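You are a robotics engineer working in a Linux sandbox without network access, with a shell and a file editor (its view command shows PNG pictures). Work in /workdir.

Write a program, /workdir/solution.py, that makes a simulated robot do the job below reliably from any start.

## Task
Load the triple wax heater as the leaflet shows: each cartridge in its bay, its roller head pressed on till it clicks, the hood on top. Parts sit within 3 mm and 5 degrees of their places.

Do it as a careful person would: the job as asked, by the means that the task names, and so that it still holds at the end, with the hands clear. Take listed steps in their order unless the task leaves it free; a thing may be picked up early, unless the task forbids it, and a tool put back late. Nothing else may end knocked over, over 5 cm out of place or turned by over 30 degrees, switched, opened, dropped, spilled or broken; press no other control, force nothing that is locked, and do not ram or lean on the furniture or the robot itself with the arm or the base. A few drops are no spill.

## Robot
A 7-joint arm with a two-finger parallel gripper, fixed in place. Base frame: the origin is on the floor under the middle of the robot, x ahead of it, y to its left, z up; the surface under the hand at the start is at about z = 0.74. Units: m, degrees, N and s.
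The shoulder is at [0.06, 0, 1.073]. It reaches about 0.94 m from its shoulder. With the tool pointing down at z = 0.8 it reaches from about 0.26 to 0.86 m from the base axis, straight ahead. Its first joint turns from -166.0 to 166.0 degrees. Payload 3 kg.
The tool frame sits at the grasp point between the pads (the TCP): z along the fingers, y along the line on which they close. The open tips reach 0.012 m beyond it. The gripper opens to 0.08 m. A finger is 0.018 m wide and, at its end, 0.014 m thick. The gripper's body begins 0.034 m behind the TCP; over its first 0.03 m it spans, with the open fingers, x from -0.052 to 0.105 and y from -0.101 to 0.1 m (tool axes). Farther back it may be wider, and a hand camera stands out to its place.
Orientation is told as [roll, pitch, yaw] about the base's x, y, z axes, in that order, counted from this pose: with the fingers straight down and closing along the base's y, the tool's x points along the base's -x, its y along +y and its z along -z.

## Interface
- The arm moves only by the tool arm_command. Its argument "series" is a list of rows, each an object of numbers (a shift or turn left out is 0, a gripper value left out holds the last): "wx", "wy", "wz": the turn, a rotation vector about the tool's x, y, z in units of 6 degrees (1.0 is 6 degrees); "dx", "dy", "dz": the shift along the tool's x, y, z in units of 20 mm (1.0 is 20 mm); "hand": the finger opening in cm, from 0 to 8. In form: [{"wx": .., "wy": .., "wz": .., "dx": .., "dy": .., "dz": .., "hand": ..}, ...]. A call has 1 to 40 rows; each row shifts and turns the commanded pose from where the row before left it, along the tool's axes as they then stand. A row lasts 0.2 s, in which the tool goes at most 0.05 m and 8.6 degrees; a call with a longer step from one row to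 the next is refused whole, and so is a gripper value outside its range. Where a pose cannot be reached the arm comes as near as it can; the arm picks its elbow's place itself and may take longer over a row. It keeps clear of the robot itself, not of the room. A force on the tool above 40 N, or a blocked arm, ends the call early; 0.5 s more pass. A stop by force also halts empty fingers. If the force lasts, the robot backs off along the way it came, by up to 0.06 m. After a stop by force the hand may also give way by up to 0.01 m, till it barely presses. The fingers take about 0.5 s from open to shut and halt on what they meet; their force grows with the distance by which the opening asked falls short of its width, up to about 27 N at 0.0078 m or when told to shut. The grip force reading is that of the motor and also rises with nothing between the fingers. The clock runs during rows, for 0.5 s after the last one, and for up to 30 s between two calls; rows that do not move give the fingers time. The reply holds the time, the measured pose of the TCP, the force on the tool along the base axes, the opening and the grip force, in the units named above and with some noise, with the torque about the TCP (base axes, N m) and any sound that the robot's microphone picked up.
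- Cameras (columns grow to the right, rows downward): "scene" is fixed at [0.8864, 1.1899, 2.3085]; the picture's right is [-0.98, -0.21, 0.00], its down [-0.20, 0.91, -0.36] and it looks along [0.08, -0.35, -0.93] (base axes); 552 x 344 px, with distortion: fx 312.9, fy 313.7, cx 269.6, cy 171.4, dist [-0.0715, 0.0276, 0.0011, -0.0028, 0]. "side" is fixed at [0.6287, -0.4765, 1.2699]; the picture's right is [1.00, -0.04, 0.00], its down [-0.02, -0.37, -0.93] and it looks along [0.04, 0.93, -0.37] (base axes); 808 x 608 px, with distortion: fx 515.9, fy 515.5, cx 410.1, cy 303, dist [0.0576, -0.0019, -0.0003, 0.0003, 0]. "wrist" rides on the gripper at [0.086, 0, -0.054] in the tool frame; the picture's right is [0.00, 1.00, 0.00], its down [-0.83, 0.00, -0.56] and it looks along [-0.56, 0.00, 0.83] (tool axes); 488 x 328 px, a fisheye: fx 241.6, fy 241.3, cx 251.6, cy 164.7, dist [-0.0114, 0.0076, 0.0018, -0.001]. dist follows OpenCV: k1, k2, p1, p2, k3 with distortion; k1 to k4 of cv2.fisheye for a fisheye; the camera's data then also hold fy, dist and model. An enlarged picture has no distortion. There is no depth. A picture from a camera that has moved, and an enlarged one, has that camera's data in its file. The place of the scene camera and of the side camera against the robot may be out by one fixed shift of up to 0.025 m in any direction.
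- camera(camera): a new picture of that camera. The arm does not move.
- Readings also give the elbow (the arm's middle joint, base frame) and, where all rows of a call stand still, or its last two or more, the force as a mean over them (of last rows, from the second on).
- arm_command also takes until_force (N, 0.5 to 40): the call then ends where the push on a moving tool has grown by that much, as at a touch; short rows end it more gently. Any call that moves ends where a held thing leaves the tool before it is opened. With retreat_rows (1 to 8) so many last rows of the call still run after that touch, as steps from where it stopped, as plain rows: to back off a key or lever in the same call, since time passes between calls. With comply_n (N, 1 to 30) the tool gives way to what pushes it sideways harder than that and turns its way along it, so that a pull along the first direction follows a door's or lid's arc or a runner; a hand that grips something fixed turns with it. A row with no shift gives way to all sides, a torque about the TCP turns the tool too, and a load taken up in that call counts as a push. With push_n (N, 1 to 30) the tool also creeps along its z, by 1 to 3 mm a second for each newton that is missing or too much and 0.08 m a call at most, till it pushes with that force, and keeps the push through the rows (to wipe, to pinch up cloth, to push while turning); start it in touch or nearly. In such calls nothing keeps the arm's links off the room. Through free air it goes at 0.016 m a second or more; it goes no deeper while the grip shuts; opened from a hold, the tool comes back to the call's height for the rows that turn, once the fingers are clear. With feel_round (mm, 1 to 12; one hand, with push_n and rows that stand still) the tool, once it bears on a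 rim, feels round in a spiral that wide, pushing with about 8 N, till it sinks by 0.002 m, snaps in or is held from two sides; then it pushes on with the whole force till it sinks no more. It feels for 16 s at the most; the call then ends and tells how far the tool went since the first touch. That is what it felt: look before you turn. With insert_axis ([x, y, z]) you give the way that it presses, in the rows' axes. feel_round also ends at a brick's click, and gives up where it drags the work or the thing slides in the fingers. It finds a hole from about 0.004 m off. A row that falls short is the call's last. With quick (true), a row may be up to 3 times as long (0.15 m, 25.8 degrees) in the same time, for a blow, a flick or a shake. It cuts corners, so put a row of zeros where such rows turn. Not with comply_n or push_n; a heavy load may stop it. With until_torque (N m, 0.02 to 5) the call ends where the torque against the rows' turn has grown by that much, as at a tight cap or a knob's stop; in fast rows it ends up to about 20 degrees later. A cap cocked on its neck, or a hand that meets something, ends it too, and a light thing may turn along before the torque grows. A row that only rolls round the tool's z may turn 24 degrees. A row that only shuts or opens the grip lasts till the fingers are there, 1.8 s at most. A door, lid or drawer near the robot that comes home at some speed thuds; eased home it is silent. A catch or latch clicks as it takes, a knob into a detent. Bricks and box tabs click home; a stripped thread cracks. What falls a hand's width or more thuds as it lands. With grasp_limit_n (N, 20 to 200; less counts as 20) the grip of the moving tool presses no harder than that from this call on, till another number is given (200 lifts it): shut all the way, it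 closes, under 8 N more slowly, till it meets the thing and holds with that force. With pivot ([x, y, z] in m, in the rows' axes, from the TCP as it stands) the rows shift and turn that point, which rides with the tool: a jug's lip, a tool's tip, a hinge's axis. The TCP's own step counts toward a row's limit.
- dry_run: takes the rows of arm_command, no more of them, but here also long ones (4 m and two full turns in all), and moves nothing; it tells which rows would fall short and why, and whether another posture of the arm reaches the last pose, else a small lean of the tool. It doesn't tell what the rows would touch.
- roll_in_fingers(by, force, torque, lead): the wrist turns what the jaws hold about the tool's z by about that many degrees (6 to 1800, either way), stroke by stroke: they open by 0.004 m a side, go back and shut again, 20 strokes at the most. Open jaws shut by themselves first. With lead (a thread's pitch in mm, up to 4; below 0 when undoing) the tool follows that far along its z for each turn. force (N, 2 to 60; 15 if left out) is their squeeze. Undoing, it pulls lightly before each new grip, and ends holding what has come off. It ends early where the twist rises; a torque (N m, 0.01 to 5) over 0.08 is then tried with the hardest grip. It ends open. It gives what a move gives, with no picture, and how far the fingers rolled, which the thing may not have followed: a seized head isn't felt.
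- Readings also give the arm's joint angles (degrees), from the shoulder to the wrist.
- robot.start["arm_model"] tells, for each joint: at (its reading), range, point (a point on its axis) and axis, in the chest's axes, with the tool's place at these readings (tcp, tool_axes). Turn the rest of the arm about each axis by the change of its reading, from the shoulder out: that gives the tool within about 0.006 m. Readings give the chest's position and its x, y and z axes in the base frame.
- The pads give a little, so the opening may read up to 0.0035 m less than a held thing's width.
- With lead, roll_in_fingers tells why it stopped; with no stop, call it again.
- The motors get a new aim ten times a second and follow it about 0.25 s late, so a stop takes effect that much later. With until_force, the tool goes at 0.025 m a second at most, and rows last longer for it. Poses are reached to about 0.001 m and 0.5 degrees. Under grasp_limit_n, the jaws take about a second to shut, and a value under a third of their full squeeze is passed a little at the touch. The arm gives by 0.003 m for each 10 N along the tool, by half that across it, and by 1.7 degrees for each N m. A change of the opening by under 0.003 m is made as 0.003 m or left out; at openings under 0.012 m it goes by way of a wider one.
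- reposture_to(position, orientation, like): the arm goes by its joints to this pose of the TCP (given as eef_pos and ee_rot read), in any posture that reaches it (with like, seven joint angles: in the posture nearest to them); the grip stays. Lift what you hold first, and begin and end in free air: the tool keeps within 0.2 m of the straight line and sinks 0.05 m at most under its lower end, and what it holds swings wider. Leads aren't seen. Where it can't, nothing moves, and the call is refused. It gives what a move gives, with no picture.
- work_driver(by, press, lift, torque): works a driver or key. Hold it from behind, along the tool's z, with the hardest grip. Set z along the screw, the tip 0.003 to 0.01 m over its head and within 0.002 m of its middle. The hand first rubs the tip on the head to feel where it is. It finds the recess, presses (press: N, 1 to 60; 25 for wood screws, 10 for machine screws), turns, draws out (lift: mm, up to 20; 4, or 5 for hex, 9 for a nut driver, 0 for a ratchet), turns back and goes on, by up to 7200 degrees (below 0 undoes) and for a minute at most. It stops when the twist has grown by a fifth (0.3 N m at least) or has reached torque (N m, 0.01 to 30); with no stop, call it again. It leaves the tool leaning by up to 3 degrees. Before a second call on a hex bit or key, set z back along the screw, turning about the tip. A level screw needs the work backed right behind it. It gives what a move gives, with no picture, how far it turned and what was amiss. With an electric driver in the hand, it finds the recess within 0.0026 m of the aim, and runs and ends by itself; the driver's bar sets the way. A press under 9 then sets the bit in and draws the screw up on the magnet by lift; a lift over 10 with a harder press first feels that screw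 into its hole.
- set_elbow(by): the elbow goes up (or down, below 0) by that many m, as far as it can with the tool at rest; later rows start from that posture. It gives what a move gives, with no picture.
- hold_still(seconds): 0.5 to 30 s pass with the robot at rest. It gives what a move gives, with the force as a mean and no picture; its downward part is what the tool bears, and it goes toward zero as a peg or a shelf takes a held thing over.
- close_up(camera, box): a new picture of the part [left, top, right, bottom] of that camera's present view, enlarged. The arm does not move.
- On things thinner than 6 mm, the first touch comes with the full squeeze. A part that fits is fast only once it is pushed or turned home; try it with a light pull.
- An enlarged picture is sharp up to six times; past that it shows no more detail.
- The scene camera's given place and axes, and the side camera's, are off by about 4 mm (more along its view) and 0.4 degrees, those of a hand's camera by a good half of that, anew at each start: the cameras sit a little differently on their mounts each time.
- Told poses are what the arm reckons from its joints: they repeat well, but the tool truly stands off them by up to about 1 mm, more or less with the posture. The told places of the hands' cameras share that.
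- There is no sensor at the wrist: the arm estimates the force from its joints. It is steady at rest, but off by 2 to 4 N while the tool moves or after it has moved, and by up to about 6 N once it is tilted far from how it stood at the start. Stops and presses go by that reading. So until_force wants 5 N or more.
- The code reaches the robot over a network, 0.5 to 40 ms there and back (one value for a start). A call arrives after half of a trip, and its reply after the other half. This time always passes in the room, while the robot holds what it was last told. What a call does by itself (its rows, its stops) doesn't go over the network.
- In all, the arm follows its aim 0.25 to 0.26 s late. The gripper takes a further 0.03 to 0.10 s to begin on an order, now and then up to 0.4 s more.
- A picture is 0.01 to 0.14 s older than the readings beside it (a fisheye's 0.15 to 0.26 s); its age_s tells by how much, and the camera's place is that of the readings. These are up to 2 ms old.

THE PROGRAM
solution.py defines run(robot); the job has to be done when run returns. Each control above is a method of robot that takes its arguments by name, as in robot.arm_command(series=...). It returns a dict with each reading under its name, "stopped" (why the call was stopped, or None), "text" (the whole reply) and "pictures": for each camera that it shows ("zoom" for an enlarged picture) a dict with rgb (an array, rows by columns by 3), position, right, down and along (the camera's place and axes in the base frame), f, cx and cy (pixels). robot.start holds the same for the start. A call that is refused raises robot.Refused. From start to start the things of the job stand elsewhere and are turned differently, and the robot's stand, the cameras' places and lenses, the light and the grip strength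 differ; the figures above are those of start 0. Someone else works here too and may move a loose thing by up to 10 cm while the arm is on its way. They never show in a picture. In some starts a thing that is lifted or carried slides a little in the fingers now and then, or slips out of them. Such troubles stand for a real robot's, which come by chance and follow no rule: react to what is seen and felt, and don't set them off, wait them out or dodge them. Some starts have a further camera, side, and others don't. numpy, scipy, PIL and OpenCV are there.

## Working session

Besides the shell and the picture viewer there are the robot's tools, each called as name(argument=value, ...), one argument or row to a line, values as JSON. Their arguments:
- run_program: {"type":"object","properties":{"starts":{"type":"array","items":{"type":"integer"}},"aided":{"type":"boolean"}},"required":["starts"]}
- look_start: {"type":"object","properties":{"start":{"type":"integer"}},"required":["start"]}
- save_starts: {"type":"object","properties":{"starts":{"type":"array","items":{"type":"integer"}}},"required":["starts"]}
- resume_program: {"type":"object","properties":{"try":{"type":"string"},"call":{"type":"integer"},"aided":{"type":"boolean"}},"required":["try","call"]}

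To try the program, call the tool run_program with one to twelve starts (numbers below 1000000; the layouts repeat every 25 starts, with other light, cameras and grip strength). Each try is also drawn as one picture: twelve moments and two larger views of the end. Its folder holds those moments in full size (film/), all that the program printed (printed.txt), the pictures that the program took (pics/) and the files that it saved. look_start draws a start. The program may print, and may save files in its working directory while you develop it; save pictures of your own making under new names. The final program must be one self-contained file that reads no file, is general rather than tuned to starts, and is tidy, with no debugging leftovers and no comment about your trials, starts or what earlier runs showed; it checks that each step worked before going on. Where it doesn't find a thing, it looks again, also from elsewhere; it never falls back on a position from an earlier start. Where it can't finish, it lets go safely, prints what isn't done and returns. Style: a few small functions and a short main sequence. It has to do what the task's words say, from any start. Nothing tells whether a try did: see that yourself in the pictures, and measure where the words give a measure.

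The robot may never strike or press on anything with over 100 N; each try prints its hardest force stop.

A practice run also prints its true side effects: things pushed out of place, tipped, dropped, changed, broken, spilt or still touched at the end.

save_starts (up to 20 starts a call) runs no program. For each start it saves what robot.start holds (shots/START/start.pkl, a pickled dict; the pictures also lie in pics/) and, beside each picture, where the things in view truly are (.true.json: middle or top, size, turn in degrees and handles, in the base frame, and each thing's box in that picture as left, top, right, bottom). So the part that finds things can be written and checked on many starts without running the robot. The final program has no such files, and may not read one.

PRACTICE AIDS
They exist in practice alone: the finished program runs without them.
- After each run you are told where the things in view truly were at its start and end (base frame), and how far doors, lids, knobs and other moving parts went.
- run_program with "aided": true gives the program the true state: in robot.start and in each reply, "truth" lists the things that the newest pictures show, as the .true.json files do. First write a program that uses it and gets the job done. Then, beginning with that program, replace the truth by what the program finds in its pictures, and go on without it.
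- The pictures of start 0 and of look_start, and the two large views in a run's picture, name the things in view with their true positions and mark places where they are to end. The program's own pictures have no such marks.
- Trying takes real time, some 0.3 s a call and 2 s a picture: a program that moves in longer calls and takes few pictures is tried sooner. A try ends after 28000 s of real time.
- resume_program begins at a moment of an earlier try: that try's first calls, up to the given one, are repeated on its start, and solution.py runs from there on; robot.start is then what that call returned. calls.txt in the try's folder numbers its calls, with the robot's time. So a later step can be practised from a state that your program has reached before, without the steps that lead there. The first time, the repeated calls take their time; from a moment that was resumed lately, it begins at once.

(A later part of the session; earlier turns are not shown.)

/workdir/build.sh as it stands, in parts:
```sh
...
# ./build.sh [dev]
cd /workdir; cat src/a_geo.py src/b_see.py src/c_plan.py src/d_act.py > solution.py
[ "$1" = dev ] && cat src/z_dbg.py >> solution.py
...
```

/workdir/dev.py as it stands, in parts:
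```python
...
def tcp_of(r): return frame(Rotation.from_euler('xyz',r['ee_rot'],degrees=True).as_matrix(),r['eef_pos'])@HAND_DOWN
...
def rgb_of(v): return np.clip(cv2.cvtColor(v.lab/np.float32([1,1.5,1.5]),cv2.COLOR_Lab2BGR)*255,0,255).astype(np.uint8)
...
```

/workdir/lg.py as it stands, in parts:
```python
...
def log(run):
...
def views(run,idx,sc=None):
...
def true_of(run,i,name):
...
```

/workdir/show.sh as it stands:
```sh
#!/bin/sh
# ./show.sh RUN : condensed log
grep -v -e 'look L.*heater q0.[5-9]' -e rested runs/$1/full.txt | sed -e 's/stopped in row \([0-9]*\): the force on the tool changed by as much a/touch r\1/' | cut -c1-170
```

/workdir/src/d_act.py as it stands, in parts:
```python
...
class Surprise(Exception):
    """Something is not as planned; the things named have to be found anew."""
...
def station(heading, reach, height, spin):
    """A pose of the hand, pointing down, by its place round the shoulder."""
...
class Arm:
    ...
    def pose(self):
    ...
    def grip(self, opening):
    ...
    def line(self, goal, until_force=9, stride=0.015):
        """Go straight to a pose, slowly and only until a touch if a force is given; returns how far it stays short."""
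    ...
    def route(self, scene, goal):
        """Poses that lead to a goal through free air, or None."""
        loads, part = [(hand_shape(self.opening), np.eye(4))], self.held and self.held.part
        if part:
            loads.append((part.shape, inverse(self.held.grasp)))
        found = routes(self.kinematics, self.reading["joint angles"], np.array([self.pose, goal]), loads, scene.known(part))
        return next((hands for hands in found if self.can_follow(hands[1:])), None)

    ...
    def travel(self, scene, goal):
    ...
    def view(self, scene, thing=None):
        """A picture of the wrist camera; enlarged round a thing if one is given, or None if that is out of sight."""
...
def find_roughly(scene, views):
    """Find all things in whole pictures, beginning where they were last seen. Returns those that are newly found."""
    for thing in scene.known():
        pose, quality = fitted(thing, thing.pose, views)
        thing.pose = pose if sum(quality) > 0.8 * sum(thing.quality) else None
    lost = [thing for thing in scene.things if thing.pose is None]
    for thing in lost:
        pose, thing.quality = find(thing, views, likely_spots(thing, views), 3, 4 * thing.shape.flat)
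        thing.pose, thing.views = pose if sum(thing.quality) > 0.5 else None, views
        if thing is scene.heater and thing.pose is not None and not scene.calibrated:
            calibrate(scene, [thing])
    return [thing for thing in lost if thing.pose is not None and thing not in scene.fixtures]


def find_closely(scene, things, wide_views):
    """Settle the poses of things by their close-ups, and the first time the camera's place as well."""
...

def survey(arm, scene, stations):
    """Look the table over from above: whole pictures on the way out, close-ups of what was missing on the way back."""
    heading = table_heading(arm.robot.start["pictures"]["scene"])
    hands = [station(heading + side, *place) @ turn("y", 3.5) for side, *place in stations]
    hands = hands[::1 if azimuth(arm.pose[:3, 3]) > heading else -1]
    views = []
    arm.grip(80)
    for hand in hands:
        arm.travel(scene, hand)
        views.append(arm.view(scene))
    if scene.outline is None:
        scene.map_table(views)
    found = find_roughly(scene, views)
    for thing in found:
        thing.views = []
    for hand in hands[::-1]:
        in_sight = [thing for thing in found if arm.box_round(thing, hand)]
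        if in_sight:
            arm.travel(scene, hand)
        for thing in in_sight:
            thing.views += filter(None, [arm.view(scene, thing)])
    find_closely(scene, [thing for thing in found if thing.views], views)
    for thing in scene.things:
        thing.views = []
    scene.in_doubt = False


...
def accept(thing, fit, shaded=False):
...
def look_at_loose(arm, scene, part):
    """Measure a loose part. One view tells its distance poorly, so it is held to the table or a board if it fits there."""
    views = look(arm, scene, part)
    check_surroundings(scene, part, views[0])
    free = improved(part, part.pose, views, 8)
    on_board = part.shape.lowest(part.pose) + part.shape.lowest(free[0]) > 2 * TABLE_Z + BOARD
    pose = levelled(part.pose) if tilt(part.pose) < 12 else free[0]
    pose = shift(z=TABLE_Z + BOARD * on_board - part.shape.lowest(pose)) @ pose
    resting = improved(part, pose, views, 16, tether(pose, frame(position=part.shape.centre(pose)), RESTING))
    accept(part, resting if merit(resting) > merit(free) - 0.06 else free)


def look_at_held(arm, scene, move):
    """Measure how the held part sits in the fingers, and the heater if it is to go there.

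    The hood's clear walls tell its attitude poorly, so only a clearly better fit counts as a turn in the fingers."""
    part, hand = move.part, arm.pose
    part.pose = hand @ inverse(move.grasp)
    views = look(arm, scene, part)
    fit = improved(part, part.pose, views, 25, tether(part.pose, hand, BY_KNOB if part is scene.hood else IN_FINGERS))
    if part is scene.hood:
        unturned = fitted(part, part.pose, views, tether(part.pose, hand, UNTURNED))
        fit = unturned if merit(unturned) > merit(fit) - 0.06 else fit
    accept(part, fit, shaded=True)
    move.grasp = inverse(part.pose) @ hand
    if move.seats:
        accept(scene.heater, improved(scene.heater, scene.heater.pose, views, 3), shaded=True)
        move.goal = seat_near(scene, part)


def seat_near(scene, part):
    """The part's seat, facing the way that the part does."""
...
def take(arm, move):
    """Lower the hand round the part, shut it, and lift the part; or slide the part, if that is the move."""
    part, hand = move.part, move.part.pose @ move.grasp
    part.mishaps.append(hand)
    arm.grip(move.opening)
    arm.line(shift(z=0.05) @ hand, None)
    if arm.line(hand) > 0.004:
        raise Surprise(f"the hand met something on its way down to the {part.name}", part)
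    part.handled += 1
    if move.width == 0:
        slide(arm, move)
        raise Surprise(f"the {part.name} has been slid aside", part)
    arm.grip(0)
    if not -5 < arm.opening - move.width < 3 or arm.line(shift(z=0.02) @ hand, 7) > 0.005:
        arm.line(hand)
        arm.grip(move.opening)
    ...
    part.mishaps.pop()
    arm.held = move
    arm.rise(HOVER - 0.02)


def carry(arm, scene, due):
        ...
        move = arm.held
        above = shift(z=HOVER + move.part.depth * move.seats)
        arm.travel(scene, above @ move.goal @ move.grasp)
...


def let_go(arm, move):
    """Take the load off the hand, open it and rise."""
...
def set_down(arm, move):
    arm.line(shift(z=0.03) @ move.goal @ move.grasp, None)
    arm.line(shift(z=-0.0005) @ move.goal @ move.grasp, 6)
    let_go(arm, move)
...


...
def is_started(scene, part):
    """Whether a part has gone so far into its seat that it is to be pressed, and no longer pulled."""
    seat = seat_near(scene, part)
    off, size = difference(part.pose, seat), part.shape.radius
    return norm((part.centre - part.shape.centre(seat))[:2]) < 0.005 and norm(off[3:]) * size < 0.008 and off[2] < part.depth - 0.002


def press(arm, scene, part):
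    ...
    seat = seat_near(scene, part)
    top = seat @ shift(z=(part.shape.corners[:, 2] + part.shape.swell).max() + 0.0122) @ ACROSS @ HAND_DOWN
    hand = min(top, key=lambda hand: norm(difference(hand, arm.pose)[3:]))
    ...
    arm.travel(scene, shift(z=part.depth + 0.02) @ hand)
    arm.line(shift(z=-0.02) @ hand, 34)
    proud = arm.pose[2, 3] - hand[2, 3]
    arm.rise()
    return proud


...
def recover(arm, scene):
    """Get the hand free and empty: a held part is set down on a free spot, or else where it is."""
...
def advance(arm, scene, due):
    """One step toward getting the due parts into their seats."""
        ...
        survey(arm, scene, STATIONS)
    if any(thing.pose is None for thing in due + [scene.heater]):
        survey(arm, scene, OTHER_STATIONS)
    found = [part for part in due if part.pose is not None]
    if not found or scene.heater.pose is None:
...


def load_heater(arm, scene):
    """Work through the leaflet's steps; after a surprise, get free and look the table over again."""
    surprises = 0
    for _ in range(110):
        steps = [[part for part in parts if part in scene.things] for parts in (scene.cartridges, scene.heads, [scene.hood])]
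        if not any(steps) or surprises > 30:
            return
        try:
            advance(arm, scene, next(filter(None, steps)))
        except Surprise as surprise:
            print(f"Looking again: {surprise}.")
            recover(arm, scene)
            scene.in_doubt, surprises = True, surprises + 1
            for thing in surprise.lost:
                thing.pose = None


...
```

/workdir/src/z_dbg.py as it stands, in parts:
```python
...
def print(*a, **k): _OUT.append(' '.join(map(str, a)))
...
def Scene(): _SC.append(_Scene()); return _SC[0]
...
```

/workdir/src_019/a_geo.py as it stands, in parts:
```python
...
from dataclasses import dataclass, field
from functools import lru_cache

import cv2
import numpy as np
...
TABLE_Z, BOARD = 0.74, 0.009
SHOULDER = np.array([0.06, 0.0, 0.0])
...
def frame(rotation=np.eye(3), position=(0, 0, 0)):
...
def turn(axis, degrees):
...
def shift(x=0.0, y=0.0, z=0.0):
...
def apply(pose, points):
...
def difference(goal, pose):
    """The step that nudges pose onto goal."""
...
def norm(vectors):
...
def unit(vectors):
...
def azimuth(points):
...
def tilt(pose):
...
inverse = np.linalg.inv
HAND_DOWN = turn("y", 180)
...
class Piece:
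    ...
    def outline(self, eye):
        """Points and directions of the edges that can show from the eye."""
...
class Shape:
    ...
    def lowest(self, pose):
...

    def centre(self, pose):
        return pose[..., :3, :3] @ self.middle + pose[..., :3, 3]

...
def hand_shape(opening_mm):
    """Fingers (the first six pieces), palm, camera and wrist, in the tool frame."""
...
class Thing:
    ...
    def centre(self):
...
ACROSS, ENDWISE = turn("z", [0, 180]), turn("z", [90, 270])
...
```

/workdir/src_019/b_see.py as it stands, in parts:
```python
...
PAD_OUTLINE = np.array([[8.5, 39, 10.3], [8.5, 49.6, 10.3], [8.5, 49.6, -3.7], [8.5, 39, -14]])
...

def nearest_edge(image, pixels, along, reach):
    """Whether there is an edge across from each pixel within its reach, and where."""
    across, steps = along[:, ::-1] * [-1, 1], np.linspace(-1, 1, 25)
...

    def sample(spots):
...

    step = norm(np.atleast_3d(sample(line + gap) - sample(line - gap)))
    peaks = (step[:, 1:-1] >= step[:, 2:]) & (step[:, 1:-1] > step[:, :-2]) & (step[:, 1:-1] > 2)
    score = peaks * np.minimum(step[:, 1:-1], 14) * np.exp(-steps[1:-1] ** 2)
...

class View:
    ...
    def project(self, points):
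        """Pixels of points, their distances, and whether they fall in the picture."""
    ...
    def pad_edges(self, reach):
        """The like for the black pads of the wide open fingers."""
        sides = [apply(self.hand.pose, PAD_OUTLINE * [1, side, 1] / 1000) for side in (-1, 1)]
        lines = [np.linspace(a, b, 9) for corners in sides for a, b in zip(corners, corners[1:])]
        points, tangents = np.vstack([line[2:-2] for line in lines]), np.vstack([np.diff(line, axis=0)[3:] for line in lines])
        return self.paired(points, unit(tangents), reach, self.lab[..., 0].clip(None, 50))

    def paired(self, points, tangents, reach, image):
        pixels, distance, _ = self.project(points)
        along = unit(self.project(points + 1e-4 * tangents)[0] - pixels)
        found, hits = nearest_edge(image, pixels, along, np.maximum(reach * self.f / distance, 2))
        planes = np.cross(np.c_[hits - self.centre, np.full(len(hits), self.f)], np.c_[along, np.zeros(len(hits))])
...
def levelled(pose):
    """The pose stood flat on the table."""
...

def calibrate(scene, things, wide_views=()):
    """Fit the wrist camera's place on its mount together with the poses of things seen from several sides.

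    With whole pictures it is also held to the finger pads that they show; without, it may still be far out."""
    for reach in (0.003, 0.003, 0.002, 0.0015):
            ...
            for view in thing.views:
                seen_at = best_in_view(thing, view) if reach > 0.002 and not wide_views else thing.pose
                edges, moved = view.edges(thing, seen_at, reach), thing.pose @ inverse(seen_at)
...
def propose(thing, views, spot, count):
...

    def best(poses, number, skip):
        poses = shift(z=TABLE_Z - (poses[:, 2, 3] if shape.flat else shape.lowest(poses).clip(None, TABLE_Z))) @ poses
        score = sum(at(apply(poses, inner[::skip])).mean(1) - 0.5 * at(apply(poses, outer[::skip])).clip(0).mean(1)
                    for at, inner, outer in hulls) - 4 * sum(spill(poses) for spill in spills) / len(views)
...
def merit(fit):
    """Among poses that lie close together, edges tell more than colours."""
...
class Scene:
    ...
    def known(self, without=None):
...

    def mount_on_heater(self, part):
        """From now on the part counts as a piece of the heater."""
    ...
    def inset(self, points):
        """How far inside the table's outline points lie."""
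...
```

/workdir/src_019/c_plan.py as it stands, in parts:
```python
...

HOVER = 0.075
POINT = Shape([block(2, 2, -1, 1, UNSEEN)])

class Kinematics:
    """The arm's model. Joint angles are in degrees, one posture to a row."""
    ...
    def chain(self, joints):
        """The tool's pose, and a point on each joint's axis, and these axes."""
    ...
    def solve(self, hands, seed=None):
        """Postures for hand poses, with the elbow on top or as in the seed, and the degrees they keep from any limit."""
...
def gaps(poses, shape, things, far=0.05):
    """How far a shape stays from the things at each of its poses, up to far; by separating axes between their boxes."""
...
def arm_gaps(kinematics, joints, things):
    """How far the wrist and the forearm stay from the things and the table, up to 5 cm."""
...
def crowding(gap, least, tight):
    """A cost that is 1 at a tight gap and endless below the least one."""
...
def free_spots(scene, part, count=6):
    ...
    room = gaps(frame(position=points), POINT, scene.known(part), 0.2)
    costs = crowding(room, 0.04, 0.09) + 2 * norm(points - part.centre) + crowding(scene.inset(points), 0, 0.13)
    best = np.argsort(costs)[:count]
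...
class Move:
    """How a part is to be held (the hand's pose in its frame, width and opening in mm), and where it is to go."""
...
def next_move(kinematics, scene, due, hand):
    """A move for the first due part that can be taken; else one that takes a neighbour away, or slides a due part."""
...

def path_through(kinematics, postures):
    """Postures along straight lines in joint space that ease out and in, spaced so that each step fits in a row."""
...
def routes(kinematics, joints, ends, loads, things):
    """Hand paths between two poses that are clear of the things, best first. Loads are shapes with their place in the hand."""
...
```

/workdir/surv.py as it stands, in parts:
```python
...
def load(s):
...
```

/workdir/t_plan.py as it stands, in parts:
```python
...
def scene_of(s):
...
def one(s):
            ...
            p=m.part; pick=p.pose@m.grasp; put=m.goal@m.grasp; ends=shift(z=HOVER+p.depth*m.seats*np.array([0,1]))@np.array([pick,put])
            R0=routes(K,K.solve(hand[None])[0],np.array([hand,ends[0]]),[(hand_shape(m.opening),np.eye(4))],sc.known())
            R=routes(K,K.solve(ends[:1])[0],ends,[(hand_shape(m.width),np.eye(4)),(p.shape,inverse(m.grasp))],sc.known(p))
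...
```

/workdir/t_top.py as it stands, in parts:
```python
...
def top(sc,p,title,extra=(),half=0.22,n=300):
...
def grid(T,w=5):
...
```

```bash
cd /workdir && cat > t21.py <<'E'
from lg import *
import re
for f in sorted(glob.glob('runs/01[89]_*/full.txt')):
    run=f.split('/')[1]; lines=open(f).read().split('\n')
    if not any('slipped' in l for l in lines): continue
    L=log(run); last=None
    for i,l in enumerate(lines):
        if 'TAKE' in l: last=l
        if 'left the tool' in l:
            n=int(re.search(r'#(\d+)',l)[1]); tn=int(re.search(r'#(\d+)',last)[1]); name=re.search(r'#\d+ (\w+)',last)[1]; row=re.search(r'row (\d+)',l)[1]
            ib=max(k for k,x in enumerate(L) if x['n']<=tn); ia=[k for k,x in enumerate(L) if x['n']>n][3]
            g0,g1=true_of(run,ib,name+' x'),true_of(run,ia,name+' x'); h=tcp_of(L[ib]['r']); d=np.array(g1['centre'])-g0['centre']; z=h[:3,2]*[1,1,0]
            sc=Scene()
            print(run[4:],name,'call+%d row %s'%(n-tn,row),re.search(r'w\S+ l\S+',last)[0],'d %.0f along %.0f'%(norm(d[:2])*1e3,d@unit(z)*1e3 if norm(z)>.2 else np.nan),'to',np.round(g1['centre'],2),'t%.0f'%g1['tilt'])
    _C=globals()['_C'] if '_C' in globals() else None
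    import lg; lg._C.clear()
E
python3 t21.py; ./show.sh 019_start69 | head -58 | cut -c1-130 | grep -v -e holds -e elbow
```

```text
start55 rose call+4 row 4 w25/45 l3>3 d 75 along nan to [0.37 0.4  0.77] t90
start55 rose call+6 row 5 w25/45 l60>30 d 88 along -36 to [0.36 0.49 0.75] t90
start55 rose call+6 row 6 w25/45 l0>0 d 88 along nan to [0.53 0.39 0.76] t90
start55 medium call+4 row 4 w24/44 l9>9 d 7 along nan to [ 0.41 -0.22  0.76] t0
start62 rose call+4 row 4 w25/45 l3>3 d 83 along nan to [0.18 0.75 0.76] t90
start62 rose call+6 row 4 w25/45 l0>0 d 63 along nan to [0.05 0.71 0.77] t90
start62 narrow call+7 row 16 w54/74 l35>57 d 74 along 36 to [0.45 0.26 0.75] t110
start67 aloe call+5 row 2 w56/76 l18>72 d 3 along -1 to [0.5  0.54 0.75] t90
start67 wide call+7 row 23 w54/74 l10>20 d 121 along nan to [ 0.47 -0.24  0.75] t110
start67 wide call+7 row 9 w24/44 l6>6 d 125 along nan to [ 0.5  -0.2   0.76] t0
start67 medium call+8 row 15 w54/74 l35>57 d 81 along -67 to [ 0.43 -0.07  0.75] t110
start67 medium call+5 row 5 w54/74 l15>26 d 85 along -77 to [ 0.51 -0.11  0.75] t110
start67 hood call+4 row 3 w20/40 l3>3 d 1 along nan to [ 0.44 -0.18  0.79] t0
start68 hood call+5 row 5 w20/40 l0>0 d 3 along nan to [0.6  0.14 0.79] t0
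start72 wide call+5 row 5 w54/74 l54>36 d 49 along -49 to [0.59 0.12 0.75] t110
start72 wide call+7 row 19 w54/74 l53>36 d 205 along -53 to [ 0.51 -0.07  0.75] t110
start73 honey call+7 row 23 w25/45 l18>18 d 323 along -267 to [0.32 0.48 0.79] t0
start73 honey call+5 row 4 w25/45 l3>3 d 83 along nan to [0.24 0.51 0.77] t90
start73 honey call+7 row 8 w25/45 l51>36 d 69 along -54 to [0.18 0.48 0.77] t90
start73 honey call+5 row 5 w25/45 l60>30 d 11 along 10 to [0.19 0.48 0.77] t90
start73 honey call+7 row 5 w25/45 l0>0 d 123 along nan to [0.27 0.56 0.75] t90
start73 wide call+10 row 4 w54/74 l54>36 d 236 along -200 to [0.48 0.34 0.76] t0
start73 hood call+7 row 4 w20/40 l1>0 d 4 along nan to [0.6  0.18 0.79] t0
start74 wide call+7 row 18 w54/74 l35>57 d 270 along 266 to [0.4  0.38 0.01] t110
start74 hood call+5 row 5 w20/40 l0>0 d 18 along nan to [0.72 0.42 0.8 ] t0
[  50] survey #42 mount [ 3.   1.7  3.   0.  -0.5  0.3]
         heater [0.408 0.461 0.783] t0 q0.75 0.67 err(0.3 1.2 -2.3 y0.2 t0.1)
         leaflet [0.663 0.616 0.871] t0 q0.74 0.42 
         roller board [0.632 0.316 0.744] t0 q0.85 0.55 err(-0.5 1.1 -0.2 y0.1 t0.0)
         cartridge board [0.244 0.695 0.752] t0 q0.82 0.51 
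         honey cartridge [0.262 0.565 0.788] t1 q0.78 0.68 err(-0.2 2.6 -6.3 y0.2 t0.8)
         rose cartridge [0.31  0.682 0.801] t2 q0.81 0.66 err(-0.2 1.6 -2.9 y0.1 t2.0)
         aloe cartridge [0.09  0.669 0.766] t90 q0.73 0.71 err(-0.4 1.0 -1.5 y-16.8 t0.1)
         hood [0.66  0.344 0.795] t0 q0.85 0.64 err(-0.8 1.1 -2.0 y-0.3 t0.4)
         medium head [0.598 0.282 0.767] t1 q0.74 0.60 err(-0.7 1.4 0.3 y-0.3 t0.6)
         narrow head [0.49  0.302 0.75 ] t110 q0.87 0.65 err(0.8 0.8 -1.0 y-0.4 t-0.2)
         wide head [0.689 0.207 0.76 ] t107 q0.71 0.62 err(-1.1 2.3 0.1 y-0.4 t-2.7)
[  69]    look L27 #47 honey cartridge q0.80 0.90 d6.1mm 1.0deg err(-4.4 -1.0 -3.8 y-0.1 t0.4)
[  69] TAKE #47 honey cartridge t0 c0.9 w25/45 l0>0 SEAT q [ 66.  22.   5. 116.  -8.  43. -77.]
[  85]    look L29 #56 honey cartridge q0.77 0.89 d2.9mm 2.1deg err(1.4 5.5 -2.8 y0.1 t1.1)
[  89]    look L31 #59 honey cartridge q0.75 0.92 d1.0mm 0.2deg err(0.5 5.4 -3.7 y0.1 t-1.9)
[  98]    push -> -0.7
[  98]    let go #61 off [-2.6 -0.6 -0.7] [0.1 0.2 0.2] [2.7, -3.5, 20.8]
[ 102]    seat L33 honey cartridge True q0.75 0.87 dz -0.5 click False
[ 102] SEATED honey cartridge
[ 110]    look L35 #70 rose cartridge q0.78 0.92 d4.4mm 2.1deg err(-4.1 -0.1 -1.9 y0.3 t0.2)
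[ 110] TAKE #70 rose cartridge t0 c1.0 w25/45 l3>3 SEAT q [ 61.  42.  12.  82.  -8.  56. -75.]
[ 127]    look L37 #79 rose cartridge q0.82 0.93 d3.3mm 1.7deg err(0.8 5.1 -3.7 y-0.3 t0.8)
[ 131]    look L39 #82 rose cartridge q0.84 0.88 d0.3mm 0.3deg err(0.6 5.3 -3.4 y-0.2 t-1.8)
[ 140]    push -> -2.3
[ 140]    let go #84 off [-2.3 -0.7 -2.3] [0.  0.4 0.2] [4.3, 0.6, 17.0]
[ 144]    seat L41 rose cartridge True q0.80 0.84 dz -1.3 click False
[ 144] SEATED rose cartridge
[ 156]    look L43 #94 aloe cartridge q0.83 0.93 d5.2mm 4.6deg err(3.2 -1.6 -4.2 y-84.4 t0.4)
[ 156] TAKE #94 aloe cartridge t90 c7.6 w25/45 l52>39 t0 [0.08 0.62] q [  97.   32.   -2.  115. -102.   38.  -40.]
[ 174]    look L45 #103 aloe cartridge q0.83 0.92 d2.8mm 0.3deg err(-4.6 -4.5 -0.8 y-0.3 t0.5)
[ 178]    let go #105 off [-0.  -0.3 -0.2] [-0.2  0.   0.1] [2.9, 0.0, 0.2]
[ 185]    look L47 #111 aloe cartridge q0.80 0.92 d3.5mm 0.6deg err(-2.6 -2.9 -2.9 y0.1 t0.6)
[ 185] TAKE #111 aloe cartridge t1 c1.2 w25/45 l3>3 SEAT q [  70.   26.   19.  110.   -7.   47. -108.]
[ 200]    look L49 #120 aloe cartridge q0.64 0.89 d2.5mm 1.2deg err(-1.0 -3.9 -1.3 y0.0 t0.2)
[ 205]    look L51 #123 aloe cartridge q0.62 0.93 d1.0mm 0.5deg err(-1.4 -4.4 -3.5 y0.3 t-0.5)
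[ 207]    look L53 #126 aloe cartridge q0.61 0.93 d0.3mm 0.8deg err(-2.3 -4.5 -3.4 y0.3 t-0.2)
[ 209]   #128 [] stopped in row 10: the force on the tool changed by as much  [0.0, -0.7, -0.2]
[ 211]    push -> 66.9
[ 211]   #129 [] stopped in row 5: it sank and bears again, or is held from t [1.8, -1.4, -1.3]
[ 225]   #130 [] stopped in row 18: the force on the tool changed by as much  [1.5, -2.9, -3.8]
[ 229]    push -> 25.0
[ 229]    let go #130 off [ 2.5 -0.4 25. ] [ 0.6 -0.2  0.4] [1.5, -2.9, -3.8]
[ 232]    seat L55 aloe cartridge False q0.53 0.48 dz 25.1 click False
[ 236]   #138 [] stopped in row 8: the force on the tool passed its limit at  [-0.3, -1.1, 0.5]
[ 243]    PRESS -> 1.1
[ 243] SEATED aloe cartridge
[ 259]    look L57 #145 wide head q0.89 0.83 d5.3mm 3.9deg err(2.6 1.0 -3.3 y0.2 t1.0)
[ 259] TAKE #145 wide head t111 c15.2 w54/74 l57>36 t18 [0.56 0.1 ] q [ 14.  33.  -0. 113. 113.  36.  37.]
[ 282]    look L59 #155 wide head q0.55 0.84 d3.5mm 2.2deg err(-5.2 3.3 -0.2 y-0.6 t-1.3)
[ 287]    let go #157 off [-0.1  0.3 -0.3] [-0.2  0.2 -0. ] [0.4, -0.6, 4.2]
[ 298]    look L61 #164 wide head q0.71 0.76 d8.7mm 0.1deg err(-1.4 3.9 0.4 y0.1 t0.1)
```

```bash
cd /workdir && cat > t22.py <<'E'
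from lg import *
T=[]
for run in sys.argv[1:]:
    L=log(run); m=L[-1]['mount']; sc,V=views(run,[0,1,2,3]); v=V[1]
    for mount in (np.eye(4),m):
        sc.mount=mount; im=cv2.resize(rgb_of(v),None,fx=3,fy=3,interpolation=cv2.INTER_CUBIC); P,N,ok=v.pad_edges(0.003); U=v.project(P)[0]
        e=(N*(P-v.pose[:3,3])).sum(1); print(run,np.round(abs(e[ok])*1e3,1))
        for u,o in zip(U*3+1,ok): cv2.circle(im,tuple(int(a) for a in u),2,(0,255,255) if o else (0,0,255),-1)
        c=(U.mean(0)*3).astype(int); T.append(im[c[1]-130:c[1]+130,c[0]-620:c[0]+620])
cv2.imwrite('v/a.png',np.vstack(T))
E
python3 t22.py 019_start69 019_start72
```

```text
019_start69 [0.3 0.3 0.3 0.4 0.2 1.6 1.6 1.5 1.5 1.5 1.8 1.7 1.5 1.5 1.4 0.4 0.5 0.5
 0.6 0.6 0.2 0.1 0.2 0.2 0.2 0.5 0.5 0.4 0.2 0.3]
019_start69 [0.5 0.5 1.  0.5 0.5 0.3 0.2 0.2 0.2 0.2 0.5 0.5 0.5 0.4 0.4 0.1 0.  0.
 0.1 0.1 0.2 0.1 0.1 0.1 0.1]
019_start72 [0.6 0.6 0.5 0.5 0.6 1.6 1.6 1.5 1.5 1.5 1.1 0.9 0.9 0.9 0.8 0.3 0.3 0.3
 0.3 0.3 0.9 0.8 0.7 0.7 0.6 0.5 0.4 0.2 0.2 0.1]
019_start72 [0.3 0.2 0.2 0.1 0.1 0.1 0.1 0.  0.  0.  0.  0.1 0.2 0.2 0.3 0.  0.  0.
 0.  0.  0.1 0.1 0.  0.  0.  0.1 0.2 0.3 0.4 0.5]
```

View /workdir/v/a.png

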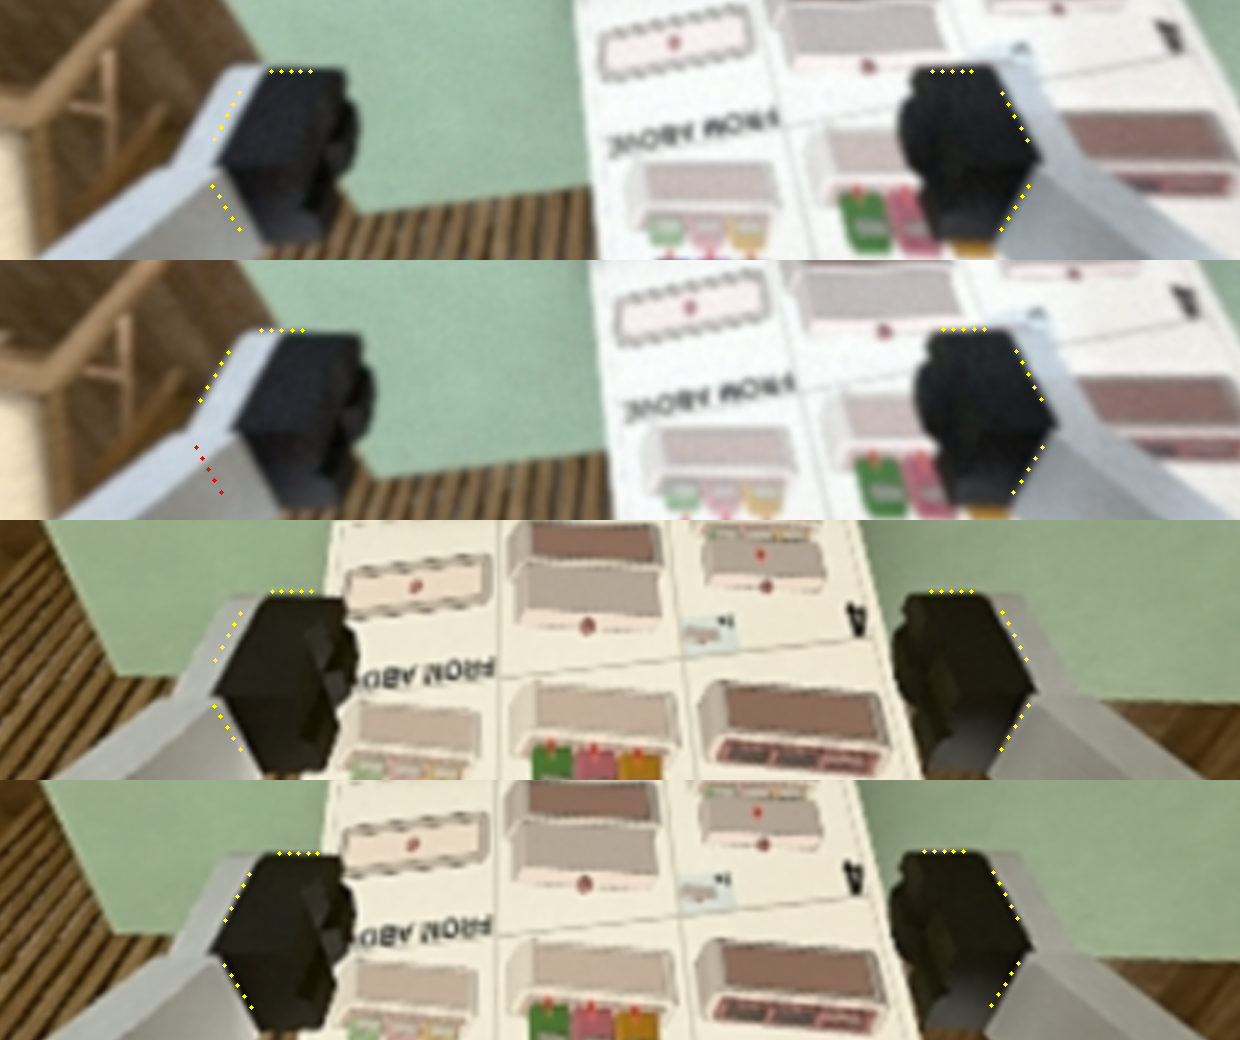

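```bash
cd /workdir && cat > t23.py <<'E'
from t_top import *
def one(s):
    sc=scene_of(s); st=pickle.load(open('shots/%d/start.pkl'%(s%25),'rb')); K=Kinematics(st); hand=tcp_of(st)
    c=Thing('c',POINT,frame(position=np.r_[sc.outline.mean(0)*0+(sc.outline.max(0)+sc.outline.min(0))/2,0])); n=480; half=.72
    im=top(sc,c,str(s),half=half,n=n); px=lambda P:np.int32((np.c_[c.centre[1]-P[:,1],c.centre[0]-P[:,0]]/half+1)*n/2); dev=[]; ins=[]; cnt=0
    for due in (list(sc.cartridges),list(sc.heads),[sc.hood]):
        for k in range(14):
            if not due: break
            m=next_move(K,sc,due,hand)
            if m.goal is None: break
            p=m.part; pick=p.pose@m.grasp; put=m.goal@m.grasp; ends=shift(z=HOVER+p.depth*m.seats*np.array([0,1]))@np.array([pick,put]); cnt+=1
            R=routes(K,K.solve(ends[:1])[0],ends,[(hand_shape(m.width),np.eye(4)),(p.shape,inverse(m.grasp))],sc.known(p))
            if R and m.width:
                P=p.shape.centre(R[0]@inverse(m.grasp)); cv2.polylines(im,[px(P)],False,(255,0,0) if m.seats else (0,0,255)); ins.append(round(100*sc.inset(P).min()))
                if not m.seats: cv2.circle(im,tuple(px(P)[-1].tolist()),3,(0,0,255),-1); dev.append(round(100*(norm(np.diff(P,axis=0)).sum()-norm(P[-1]-P[0]))))
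            hand=ends[1]; p.pose=m.goal; p.handled+=1
            if p in due: due.remove(p); due.insert(0,p)
            if m.seats: sc.mount_on_heater(p); due.remove(p)
            elif tilt(p.pose)<45: p.pose=levelled(p.pose)
            elif 'head' in p.name and m.width:
                q=p.pose@turn('x',10*np.sign(p.pose[2,1])); p.pose=shift(z=TABLE_Z-p.shape.lowest(q))@q
    print(s,'moves',cnt,'detour',dev,'inset',ins); return im
if __name__=='__main__':
    from multiprocessing import Pool
    grid(Pool(2).map(one,eval(sys.argv[1]),1),3)
E
python3 t23.py "[25,26,29,31,39,46]"
```

```text
25 moves 16 detour [36, 0, 3, 0, 14, 2, 26, 1, 17] inset [28, 20, 20, 9, 15, 17, 16, 11, 17, 16, 11, 17, 16, 11, 17, 23]
29 moves 14 detour [22, 17, 0, 2, 0, 17, 2] inset [29, 22, 18, 20, 22, 19, 17, 17, 16, 11, 15, 17, 18, 23]
39 moves 13 detour [0, 4, 10, 0, 13, 0] inset [27, 27, 13, 15, 17, 15, 17, 17, 10, 17, 17, 17, 27]
26 moves 16 detour [0, 22, 24, 1, 8, 0, 10, 0, 12] inset [29, 14, 9, 21, 18, 18, 19, 14, 18, 18, 13, 18, 18, 12, 18, 29]
31 moves 13 detour [10, 14, 4, 1, 22, 22] inset [27, 32, 20, 12, 11, 15, 15, 15, 15, 19, 11, 19, 15]
46 moves 14 detour [18, 15, 13, 10, 1, 32] inset [14, 16, 12, 16, 18, 19, 14, 16, 16, 19, 19, 31, 16]
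```

View /workdir/v/a.png

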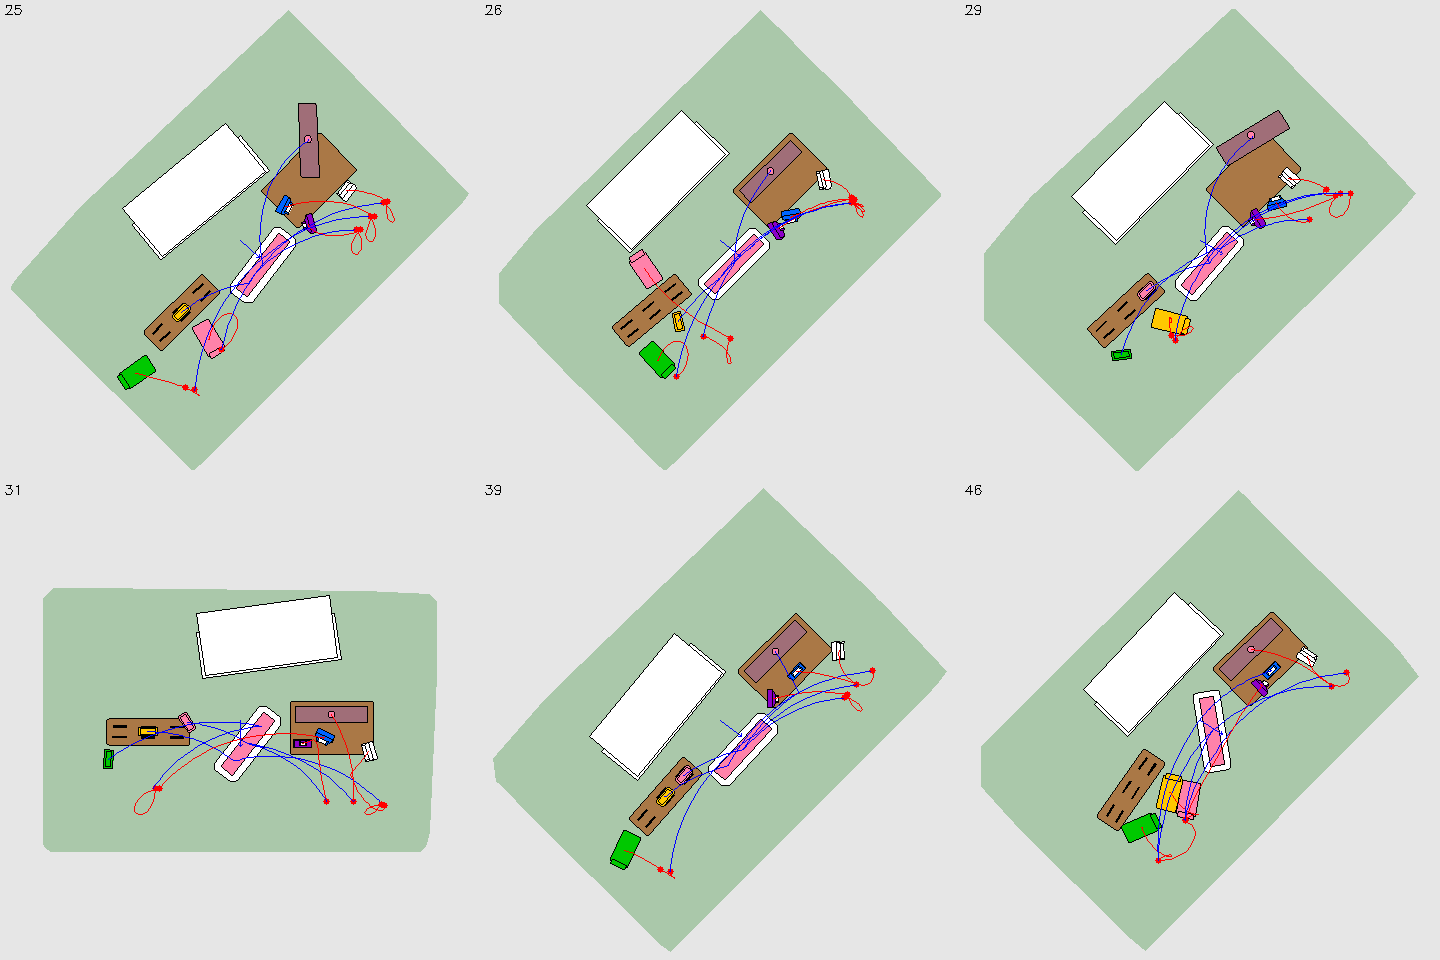

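```bash
cd /workdir && python3 - <<'E'
def sub(s,a,b,n=1):
    assert s.count(a)>=1,a
    return s.replace(a,b)
p='src/c_plan.py'; s=open(p).read()
s=sub(s,"HOVER = 0.075\n","HOVER, LIFT = 0.075, 0.04\n")
s=sub(s,"crowding(scene.inset(points), 0, 0.13)","crowding(scene.inset(points), 0, 0.22)")
a=s.index('def path_through(')
s=s[:a]+'''def path_through(kinematics, postures, straight):
    """Postures along lines in joint space that ease out and in, spaced so that each step fits in a row.

    If straight, they are bent so that the grasp point keeps to straight lines; None where the arm cannot do so."""
    path, points = [postures[:1]], [kinematics.chain(postures[:1])[0][:, :3, 3]]
    for start, end in zip(postures, postures[1:]):
        hands = kinematics.chain(np.linspace(start, end, 9))[0]
        steps = difference(hands[1:], hands[:-1])
        count = int(8 * max(norm(steps[:, :3]).max() / 0.028, norm(steps[:, 3:]).max() / 0.09)) + 1
        shares = (1 - np.cos(np.arange(1, count + 1) * np.pi / count)) / 2
        path.append(start + np.outer(shares, end - start))
        points.append(hands[0, :3, 3] + np.outer(shares, hands[-1, :3, 3] - hands[0, :3, 3]))
    path = np.vstack(path)
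    if not straight:
        return path
    path, room = kinematics.solve(frame(kinematics.chain(path)[0][:, :3, :3], np.vstack(points)), path)
    return path if room.min() > 3 and abs(np.diff(path, axis=0)).max() < 16 else None


def paths(kinematics, joints, ends, straights):
    """Paths between two poses of the hand, direct or by way of higher and nearer ones, each with the height it adds."""
    postures = np.vstack([kinematics.solve(ends[:1], joints)[0], kinematics.solve(ends[1:])[0]])
    yield from ((0, path_through(kinematics, postures, straight)) for straight in straights)
    outward = (ends[:, :3, 3] - SHOULDER) * [1, 1, 0]
    for rise, reach in product((0, 0.04, 0.09, 0.15, 0.24), (1, 0.55)):
        vias = ends.copy()
        vias[:, :3, 3] -= unit(outward) * (norm(outward) - reach).clip(0)[:, None]
        vias[:, 2, 3] = ends[:, 2, 3].max() + rise
        vias, room = kinematics.solve(vias, postures)
        if room.min() > 0:
            yield from ((rise, path_through(kinematics, np.insert(postures, 1, vias, 0), straight)) for straight in straights)


def routes(kinematics, scene, joints, ends, opening, held):
    """Hand paths between two poses that are clear of all things, best first. A held part keeps off the table's edge."""
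    things, found = scene.known(held and held.part), []
    for rise, path in paths(kinematics, joints, ends, (False, True) if held else (False,)):
        if path is None:
            continue
        hands, cost = kinematics.chain(path)[0], len(path) / 30 + 3 * rise
        loads, gap = [(hand_shape(opening), hands)], arm_gaps(kinematics, path, things)
        if held:
            loads.append((held.part.shape, hands @ inverse(held.grasp)))
            cost += crowding(scene.inset(hands[:, :3, 3]).clip(0.01), 0, 0.25).mean()
        for shape, poses in loads:
            gap = np.min([gap, gaps(poses, shape, things), shape.lowest(poses) - TABLE_Z], 0)
        if gap.min() > min(0.012, 0.7 * gap[0], 0.7 * gap[-1]) or gap.min() == gap[0]:
            found.append((cost + crowding(gap.clip(0.003), 0, 0.012).sum() / 3, hands))
    return [hands for _, hands in sorted(found, key=lambda route: route[0])]
'''
open(p,'w').write(s)

p='src/a_geo.py'; s=open(p).read()
s=sub(s,"from functools import lru_cache\n","from functools import lru_cache\nfrom itertools import product\n")
s=sub(s,'''    def centre(self, pose):
        return pose''','''    def highest(self, pose):
        return (apply(pose, self.corners)[..., 2] + self.swell).max(-1)

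    def centre(self, pose):
        return pose''')
open(p,'w').write(s)

p='src/b_see.py'; s=open(p).read()
s=sub(s,'''def nearest_edge(image, pixels, along, reach):
    """Whether there is an edge across from each pixel within its reach, and where."""''','''def nearest_edge(image, pixels, along, reach, rising):
    """Whether there is an edge across from each pixel within its reach, and where; if asked, only from dark to light."""''')
s=sub(s,"    step = norm(np.atleast_3d(sample(line + gap) - sample(line - gap)))\n","    step = sample(line + gap) - sample(line - gap)\n    step = step.clip(0) if rising else norm(np.atleast_3d(step))\n")
s=sub(s,'''        sides = [apply(self.hand.pose, PAD_OUTLINE * [1, side, 1] / 1000) for side in (-1, 1)]''','''        sides = [apply(self.hand.pose, PAD_OUTLINE[::-side] * [1, side, 1] / 1000) for side in (-1, 1)]''')
s=sub(s,"self.lab[..., 0].clip(None, 50))","self.lab[..., 0].clip(None, 50), rising=True)")
s=sub(s,"def paired(self, points, tangents, reach, image):","def paired(self, points, tangents, reach, image, rising=False):")
s=sub(s,"np.maximum(reach * self.f / distance, 2))","np.maximum(reach * self.f / distance, 2), rising)")
s=sub(s,'''def calibrate(scene, things, wide_views=()):
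    """Fit the wrist camera's place on its mount together with the poses of things seen from several sides.

    With whole pictures it is also held to the finger pads that they show; without, it may still be far out."""''','''def calibrate(scene, things, wide_views, far_out=False):
    """Fit the wrist camera's place on its mount to the finger pads and to things seen from several sides."""''')
s=sub(s,"if reach > 0.002 and not wide_views else","if far_out and reach > 0.002 else")
s=sub(s,'''    def best(poses, number, skip):
        poses = shift(z=TABLE_Z - (poses[:, 2, 3] if shape.flat else shape.lowest(poses).clip(None, TABLE_Z))) @ poses
''','''    support = TABLE_Z if shape.flat else views[0].scene.support(thing, spot)

    def best(poses, number, skip):
        bottom = poses[:, 2, 3] if shape.flat else shape.lowest(poses)
        poses = shift(z=bottom.clip(TABLE_Z, support) - bottom) @ poses
''').replace("scene.heater]\n\n    support","scene.heater]\n    support")
s=sub(s,'''    def mount_on_heater(self, part):''','''    def support(self, part, spot):
        """The height of the highest thing on which a part may rest round a spot."""
        under = [thing for thing in self.known(part) if thing.shape.flat
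                 and (abs(spot - thing.centre)[:2] @ [1, 1] < 0.3)
                 and (abs((spot - thing.centre) @ thing.pose[:3, :2]) < np.ptp(thing.shape.corners, axis=0)[:2] / 2 + 0.03).all()]
        return max([TABLE_Z + 0.001] + [thing.shape.highest(thing.pose) for thing in under])

    def mount_on_heater(self, part):''').replace("                 and (abs(spot - thing.centre)[:2] @ [1, 1] < 0.3)\n","")
open(p,'w').write(s)

p='src/d_act.py'; s=open(p).read()
s=sub(s,'''        loads, part = [(hand_shape(self.opening), np.eye(4))], self.held and self.held.part
        if part:
            loads.append((part.shape, inverse(self.held.grasp)))
        found = routes(self.kinematics, self.reading["joint angles"], np.array([self.pose, goal]), loads, scene.known(part))
''','''        found = routes(self.kinematics, scene, self.reading["joint angles"], np.array([self.pose, goal]), self.opening, self.held)
''')
s=sub(s,"calibrate(scene, [thing])","calibrate(scene, [thing], views, far_out=True)")
s=sub(s,'''    find_closely(scene, [thing for thing in found if thing.views], views)
''','''    for thing in found:
        if len(thing.views) < 3:
            look_from_both_sides(arm, scene, thing)
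    find_closely(scene, [thing for thing in found if thing.views], views)
''')
s=sub(s,'''def survey(arm, scene, stations):''','''def look_from_both_sides(arm, scene, thing):
    """Two more close-ups of a thing that lies off to a side."""
    reach = np.clip(norm((thing.centre - SHOULDER)[:2]), 0.4, 0.68)
    for spin in (-70, 70):
        arm.travel(scene, station(azimuth(thing.centre), reach, 1.12, spin))
        thing.views += filter(None, [arm.view(scene, thing)])


def survey(arm, scene, stations):''')
s=sub(s,'''    accept(part, resting if merit(resting) > merit(free) - 0.06 else free)
''','''    raised = part.shape.lowest(part.pose) > TABLE_Z + 0.025
    accept(part, free if raised or merit(resting) < merit(free) - 0.06 else resting)
''')
s=sub(s,'''    if move.seats:
        accept(scene.heater''','''    if move.seats and arm.opening < move.width - 4:
        raise Surprise(f"the {part.name} has slid so far that it hangs by its top")
    if move.seats:
        accept(scene.heater''')
s=sub(s,"    arm.rise(HOVER - 0.02)\n","    arm.rise(LIFT - 0.02)\n")
s=sub(s,"above = shift(z=HOVER + move.part.depth * move.seats)","above = shift(z=LIFT + move.part.depth * move.seats)")
s=sub(s,"    arm.line(shift(z=0.03) @ move.goal @ move.grasp, None)\n","    arm.line(shift(z=0.03) @ move.goal @ move.grasp, None)\n")
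s=sub(s,'''    seat = seat_near(scene, part)
    off, size = difference(part.pose, seat), part.shape.radius
    return norm((part.centre - part.shape.centre(seat))[:2]) < 0.005 and norm(off[3:]) * size < 0.008 and off[2] < part.depth - 0.002
''','''    off = difference(part.pose, seat_near(scene, part))
    return norm(off[:2]) < 0.006 and norm(off[3:]) < 0.25 and off[2] < part.depth - 0.002


def square(arm, scene, part):
    """Set upright a cartridge that leans in the mouth of its bay, by shutting the fingers on its ends."""
    seat = seat_near(scene, part)
    hands = shift(z=part.pose[2, 3] - seat[2, 3] + 0.092) @ seat @ ENDWISE @ HAND_DOWN
    hand = hands[arm.kinematics.solve(hands)[1].argmax()]
    arm.grip(80)
    arm.travel(scene, shift(z=LIFT) @ hand)
    arm.line(hand)
    arm.grip(0)
    arm.line(shift(z=-0.02) @ hand, 20)
    let_go(arm, Move(part, opening=70))
    part.pose = shift(z=part.pose[2, 3] - seat[2, 3]) @ seat
''')
s=sub(s,"top = seat @ shift(z=(part.shape.corners[:, 2] + part.shape.swell).max() + 0.0122) @ ACROSS @ HAND_DOWN","top = seat @ shift(z=part.shape.highest(np.eye(4)) + 0.0122) @ ACROSS @ HAND_DOWN")
s=sub(s,'''    arm.line(shift(z=-0.02) @ hand, 34)
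    proud = arm.pose[2, 3] - hand[2, 3]
    arm.rise()
    return proud
''','''    arm.line(shift(z=-0.014) @ hand, 32, stride=0.0028)
    proud = arm.pose[2, 3] - hand[2, 3]
    arm.rise()
    part.pose = shift(z=proud) @ seat
    if proud > 0.035:
        square(arm, scene, part)
    return proud
''')
s=sub(s,'''    surprises = 0
    for _ in range(110):
        steps = [[part for part in parts if part in scene.things] for parts in (scene.cartridges, scene.heads, [scene.hood])]
        if not any(steps) or surprises > 30:
            return
        try:
            advance(arm, scene, next(filter(None, steps)))
        except Surprise as surprise:
            print(f"Looking again: {surprise}.")
            recover(arm, scene)
            scene.in_doubt, surprises = True, surprises + 1
            for thing in surprise.lost:
                thing.pose = None
''','''    for parts in (scene.cartridges, scene.heads, [scene.hood]):
        for count in range(len(parts), 0, -1):
            for _ in range(PATIENCE):
                due = [part for part in parts if part in scene.things]
                if len(due) < count:
                    break
                try:
                    advance(arm, scene, due)
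                except Surprise as surprise:
                    recover(arm, scene, surprise)
            else:
                return
''') if False else s
open(p,'w').write(s)

for p in ('t_plan.py','t23.py'):
    s=open(p).read()
    s=s.replace("ends=shift(z=HOVER+p.depth","ends=shift(z=LIFT+p.depth")
    s=s.replace("routes(K,K.solve(ends[:1])[0],ends,[(hand_shape(m.width),np.eye(4)),(p.shape,inverse(m.grasp))],sc.known(p))","routes(K,sc,K.solve(ends[:1])[0],ends,m.width,m)")
    s=s.replace("routes(K,K.solve(hand[None])[0],np.array([hand,ends[0]]),[(hand_shape(m.opening),np.eye(4))],sc.known())","routes(K,sc,K.solve(hand[None])[0],np.array([hand,shift(z=HOVER)@pick]),m.opening,None)")
    s=s.replace("hand=ends[1];","hand=shift(z=HOVER)@put;")
    s=s.replace("            if R and m.width:","            if not R: print('NOROUTE',p.name)\n            if R and m.width:")
    open(p,'w').write(s)
E
python3 t23.py "[25,26,29,31,39,46]"; python3 t22.py 019_start72
```

```text
NOROUTE hood
26 moves 16 detour [9, 22, 9, 0, 8, 9, 8, 9, 8] inset [29, 15, 15, 21, 21, 21, 19, 17, 18, 20, 17, 18, 20, 17, 18]
NOROUTE hood
31 moves 13 detour [18, 9, 41, 9, 0, 44] inset [27, 32, 20, 18, 18, 19, 32, 32, 19, 17, 17, 19]
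NOROUTE hood
39 moves 13 detour [0, 7, 7, 0, 8, 9] inset [27, 27, 13, 18, 20, 19, 19, 20, 19, 20, 20, 20]
NOROUTE hood
25 moves 16 detour [9, 19, 10, 8, 9, 9, 10, 13, 8] inset [28, 20, 20, 9, 19, 20, 19, 19, 20, 19, 19, 20, 20, 19, 20]
NOROUTE hood
29 moves 14 detour [8, 11, 8, 9, 9, 8, 8] inset [29, 22, 20, 20, 21, 19, 19, 20, 19, 19, 20, 21, 21]
NOROUTE hood
46 moves 14 detour [7, 8, 4, 8, 9, 31] inset [19, 19, 17, 19, 22, 22, 19, 19, 19, 22, 22, 31]
019_start72 [0.6 0.6 0.5 0.5 0.6 1.6 1.6 1.5 1.5 1.5 1.1 0.9 0.9 0.9 0.8 0.1 0.2 0.2
 0.4 0.5 0.6 0.7 0.7 0.8 0.9 0.3 0.3 0.3 0.3 0.3]
019_start72 [0.3 0.2 0.2 0.1 0.1 0.1 0.1 0.  0.  0.  0.  0.1 0.2 0.2 0.3 0.5 0.4 0.3
 0.2 0.1 0.  0.  0.  0.1 0.1 0.  0.  0.  0.  0. ]
```

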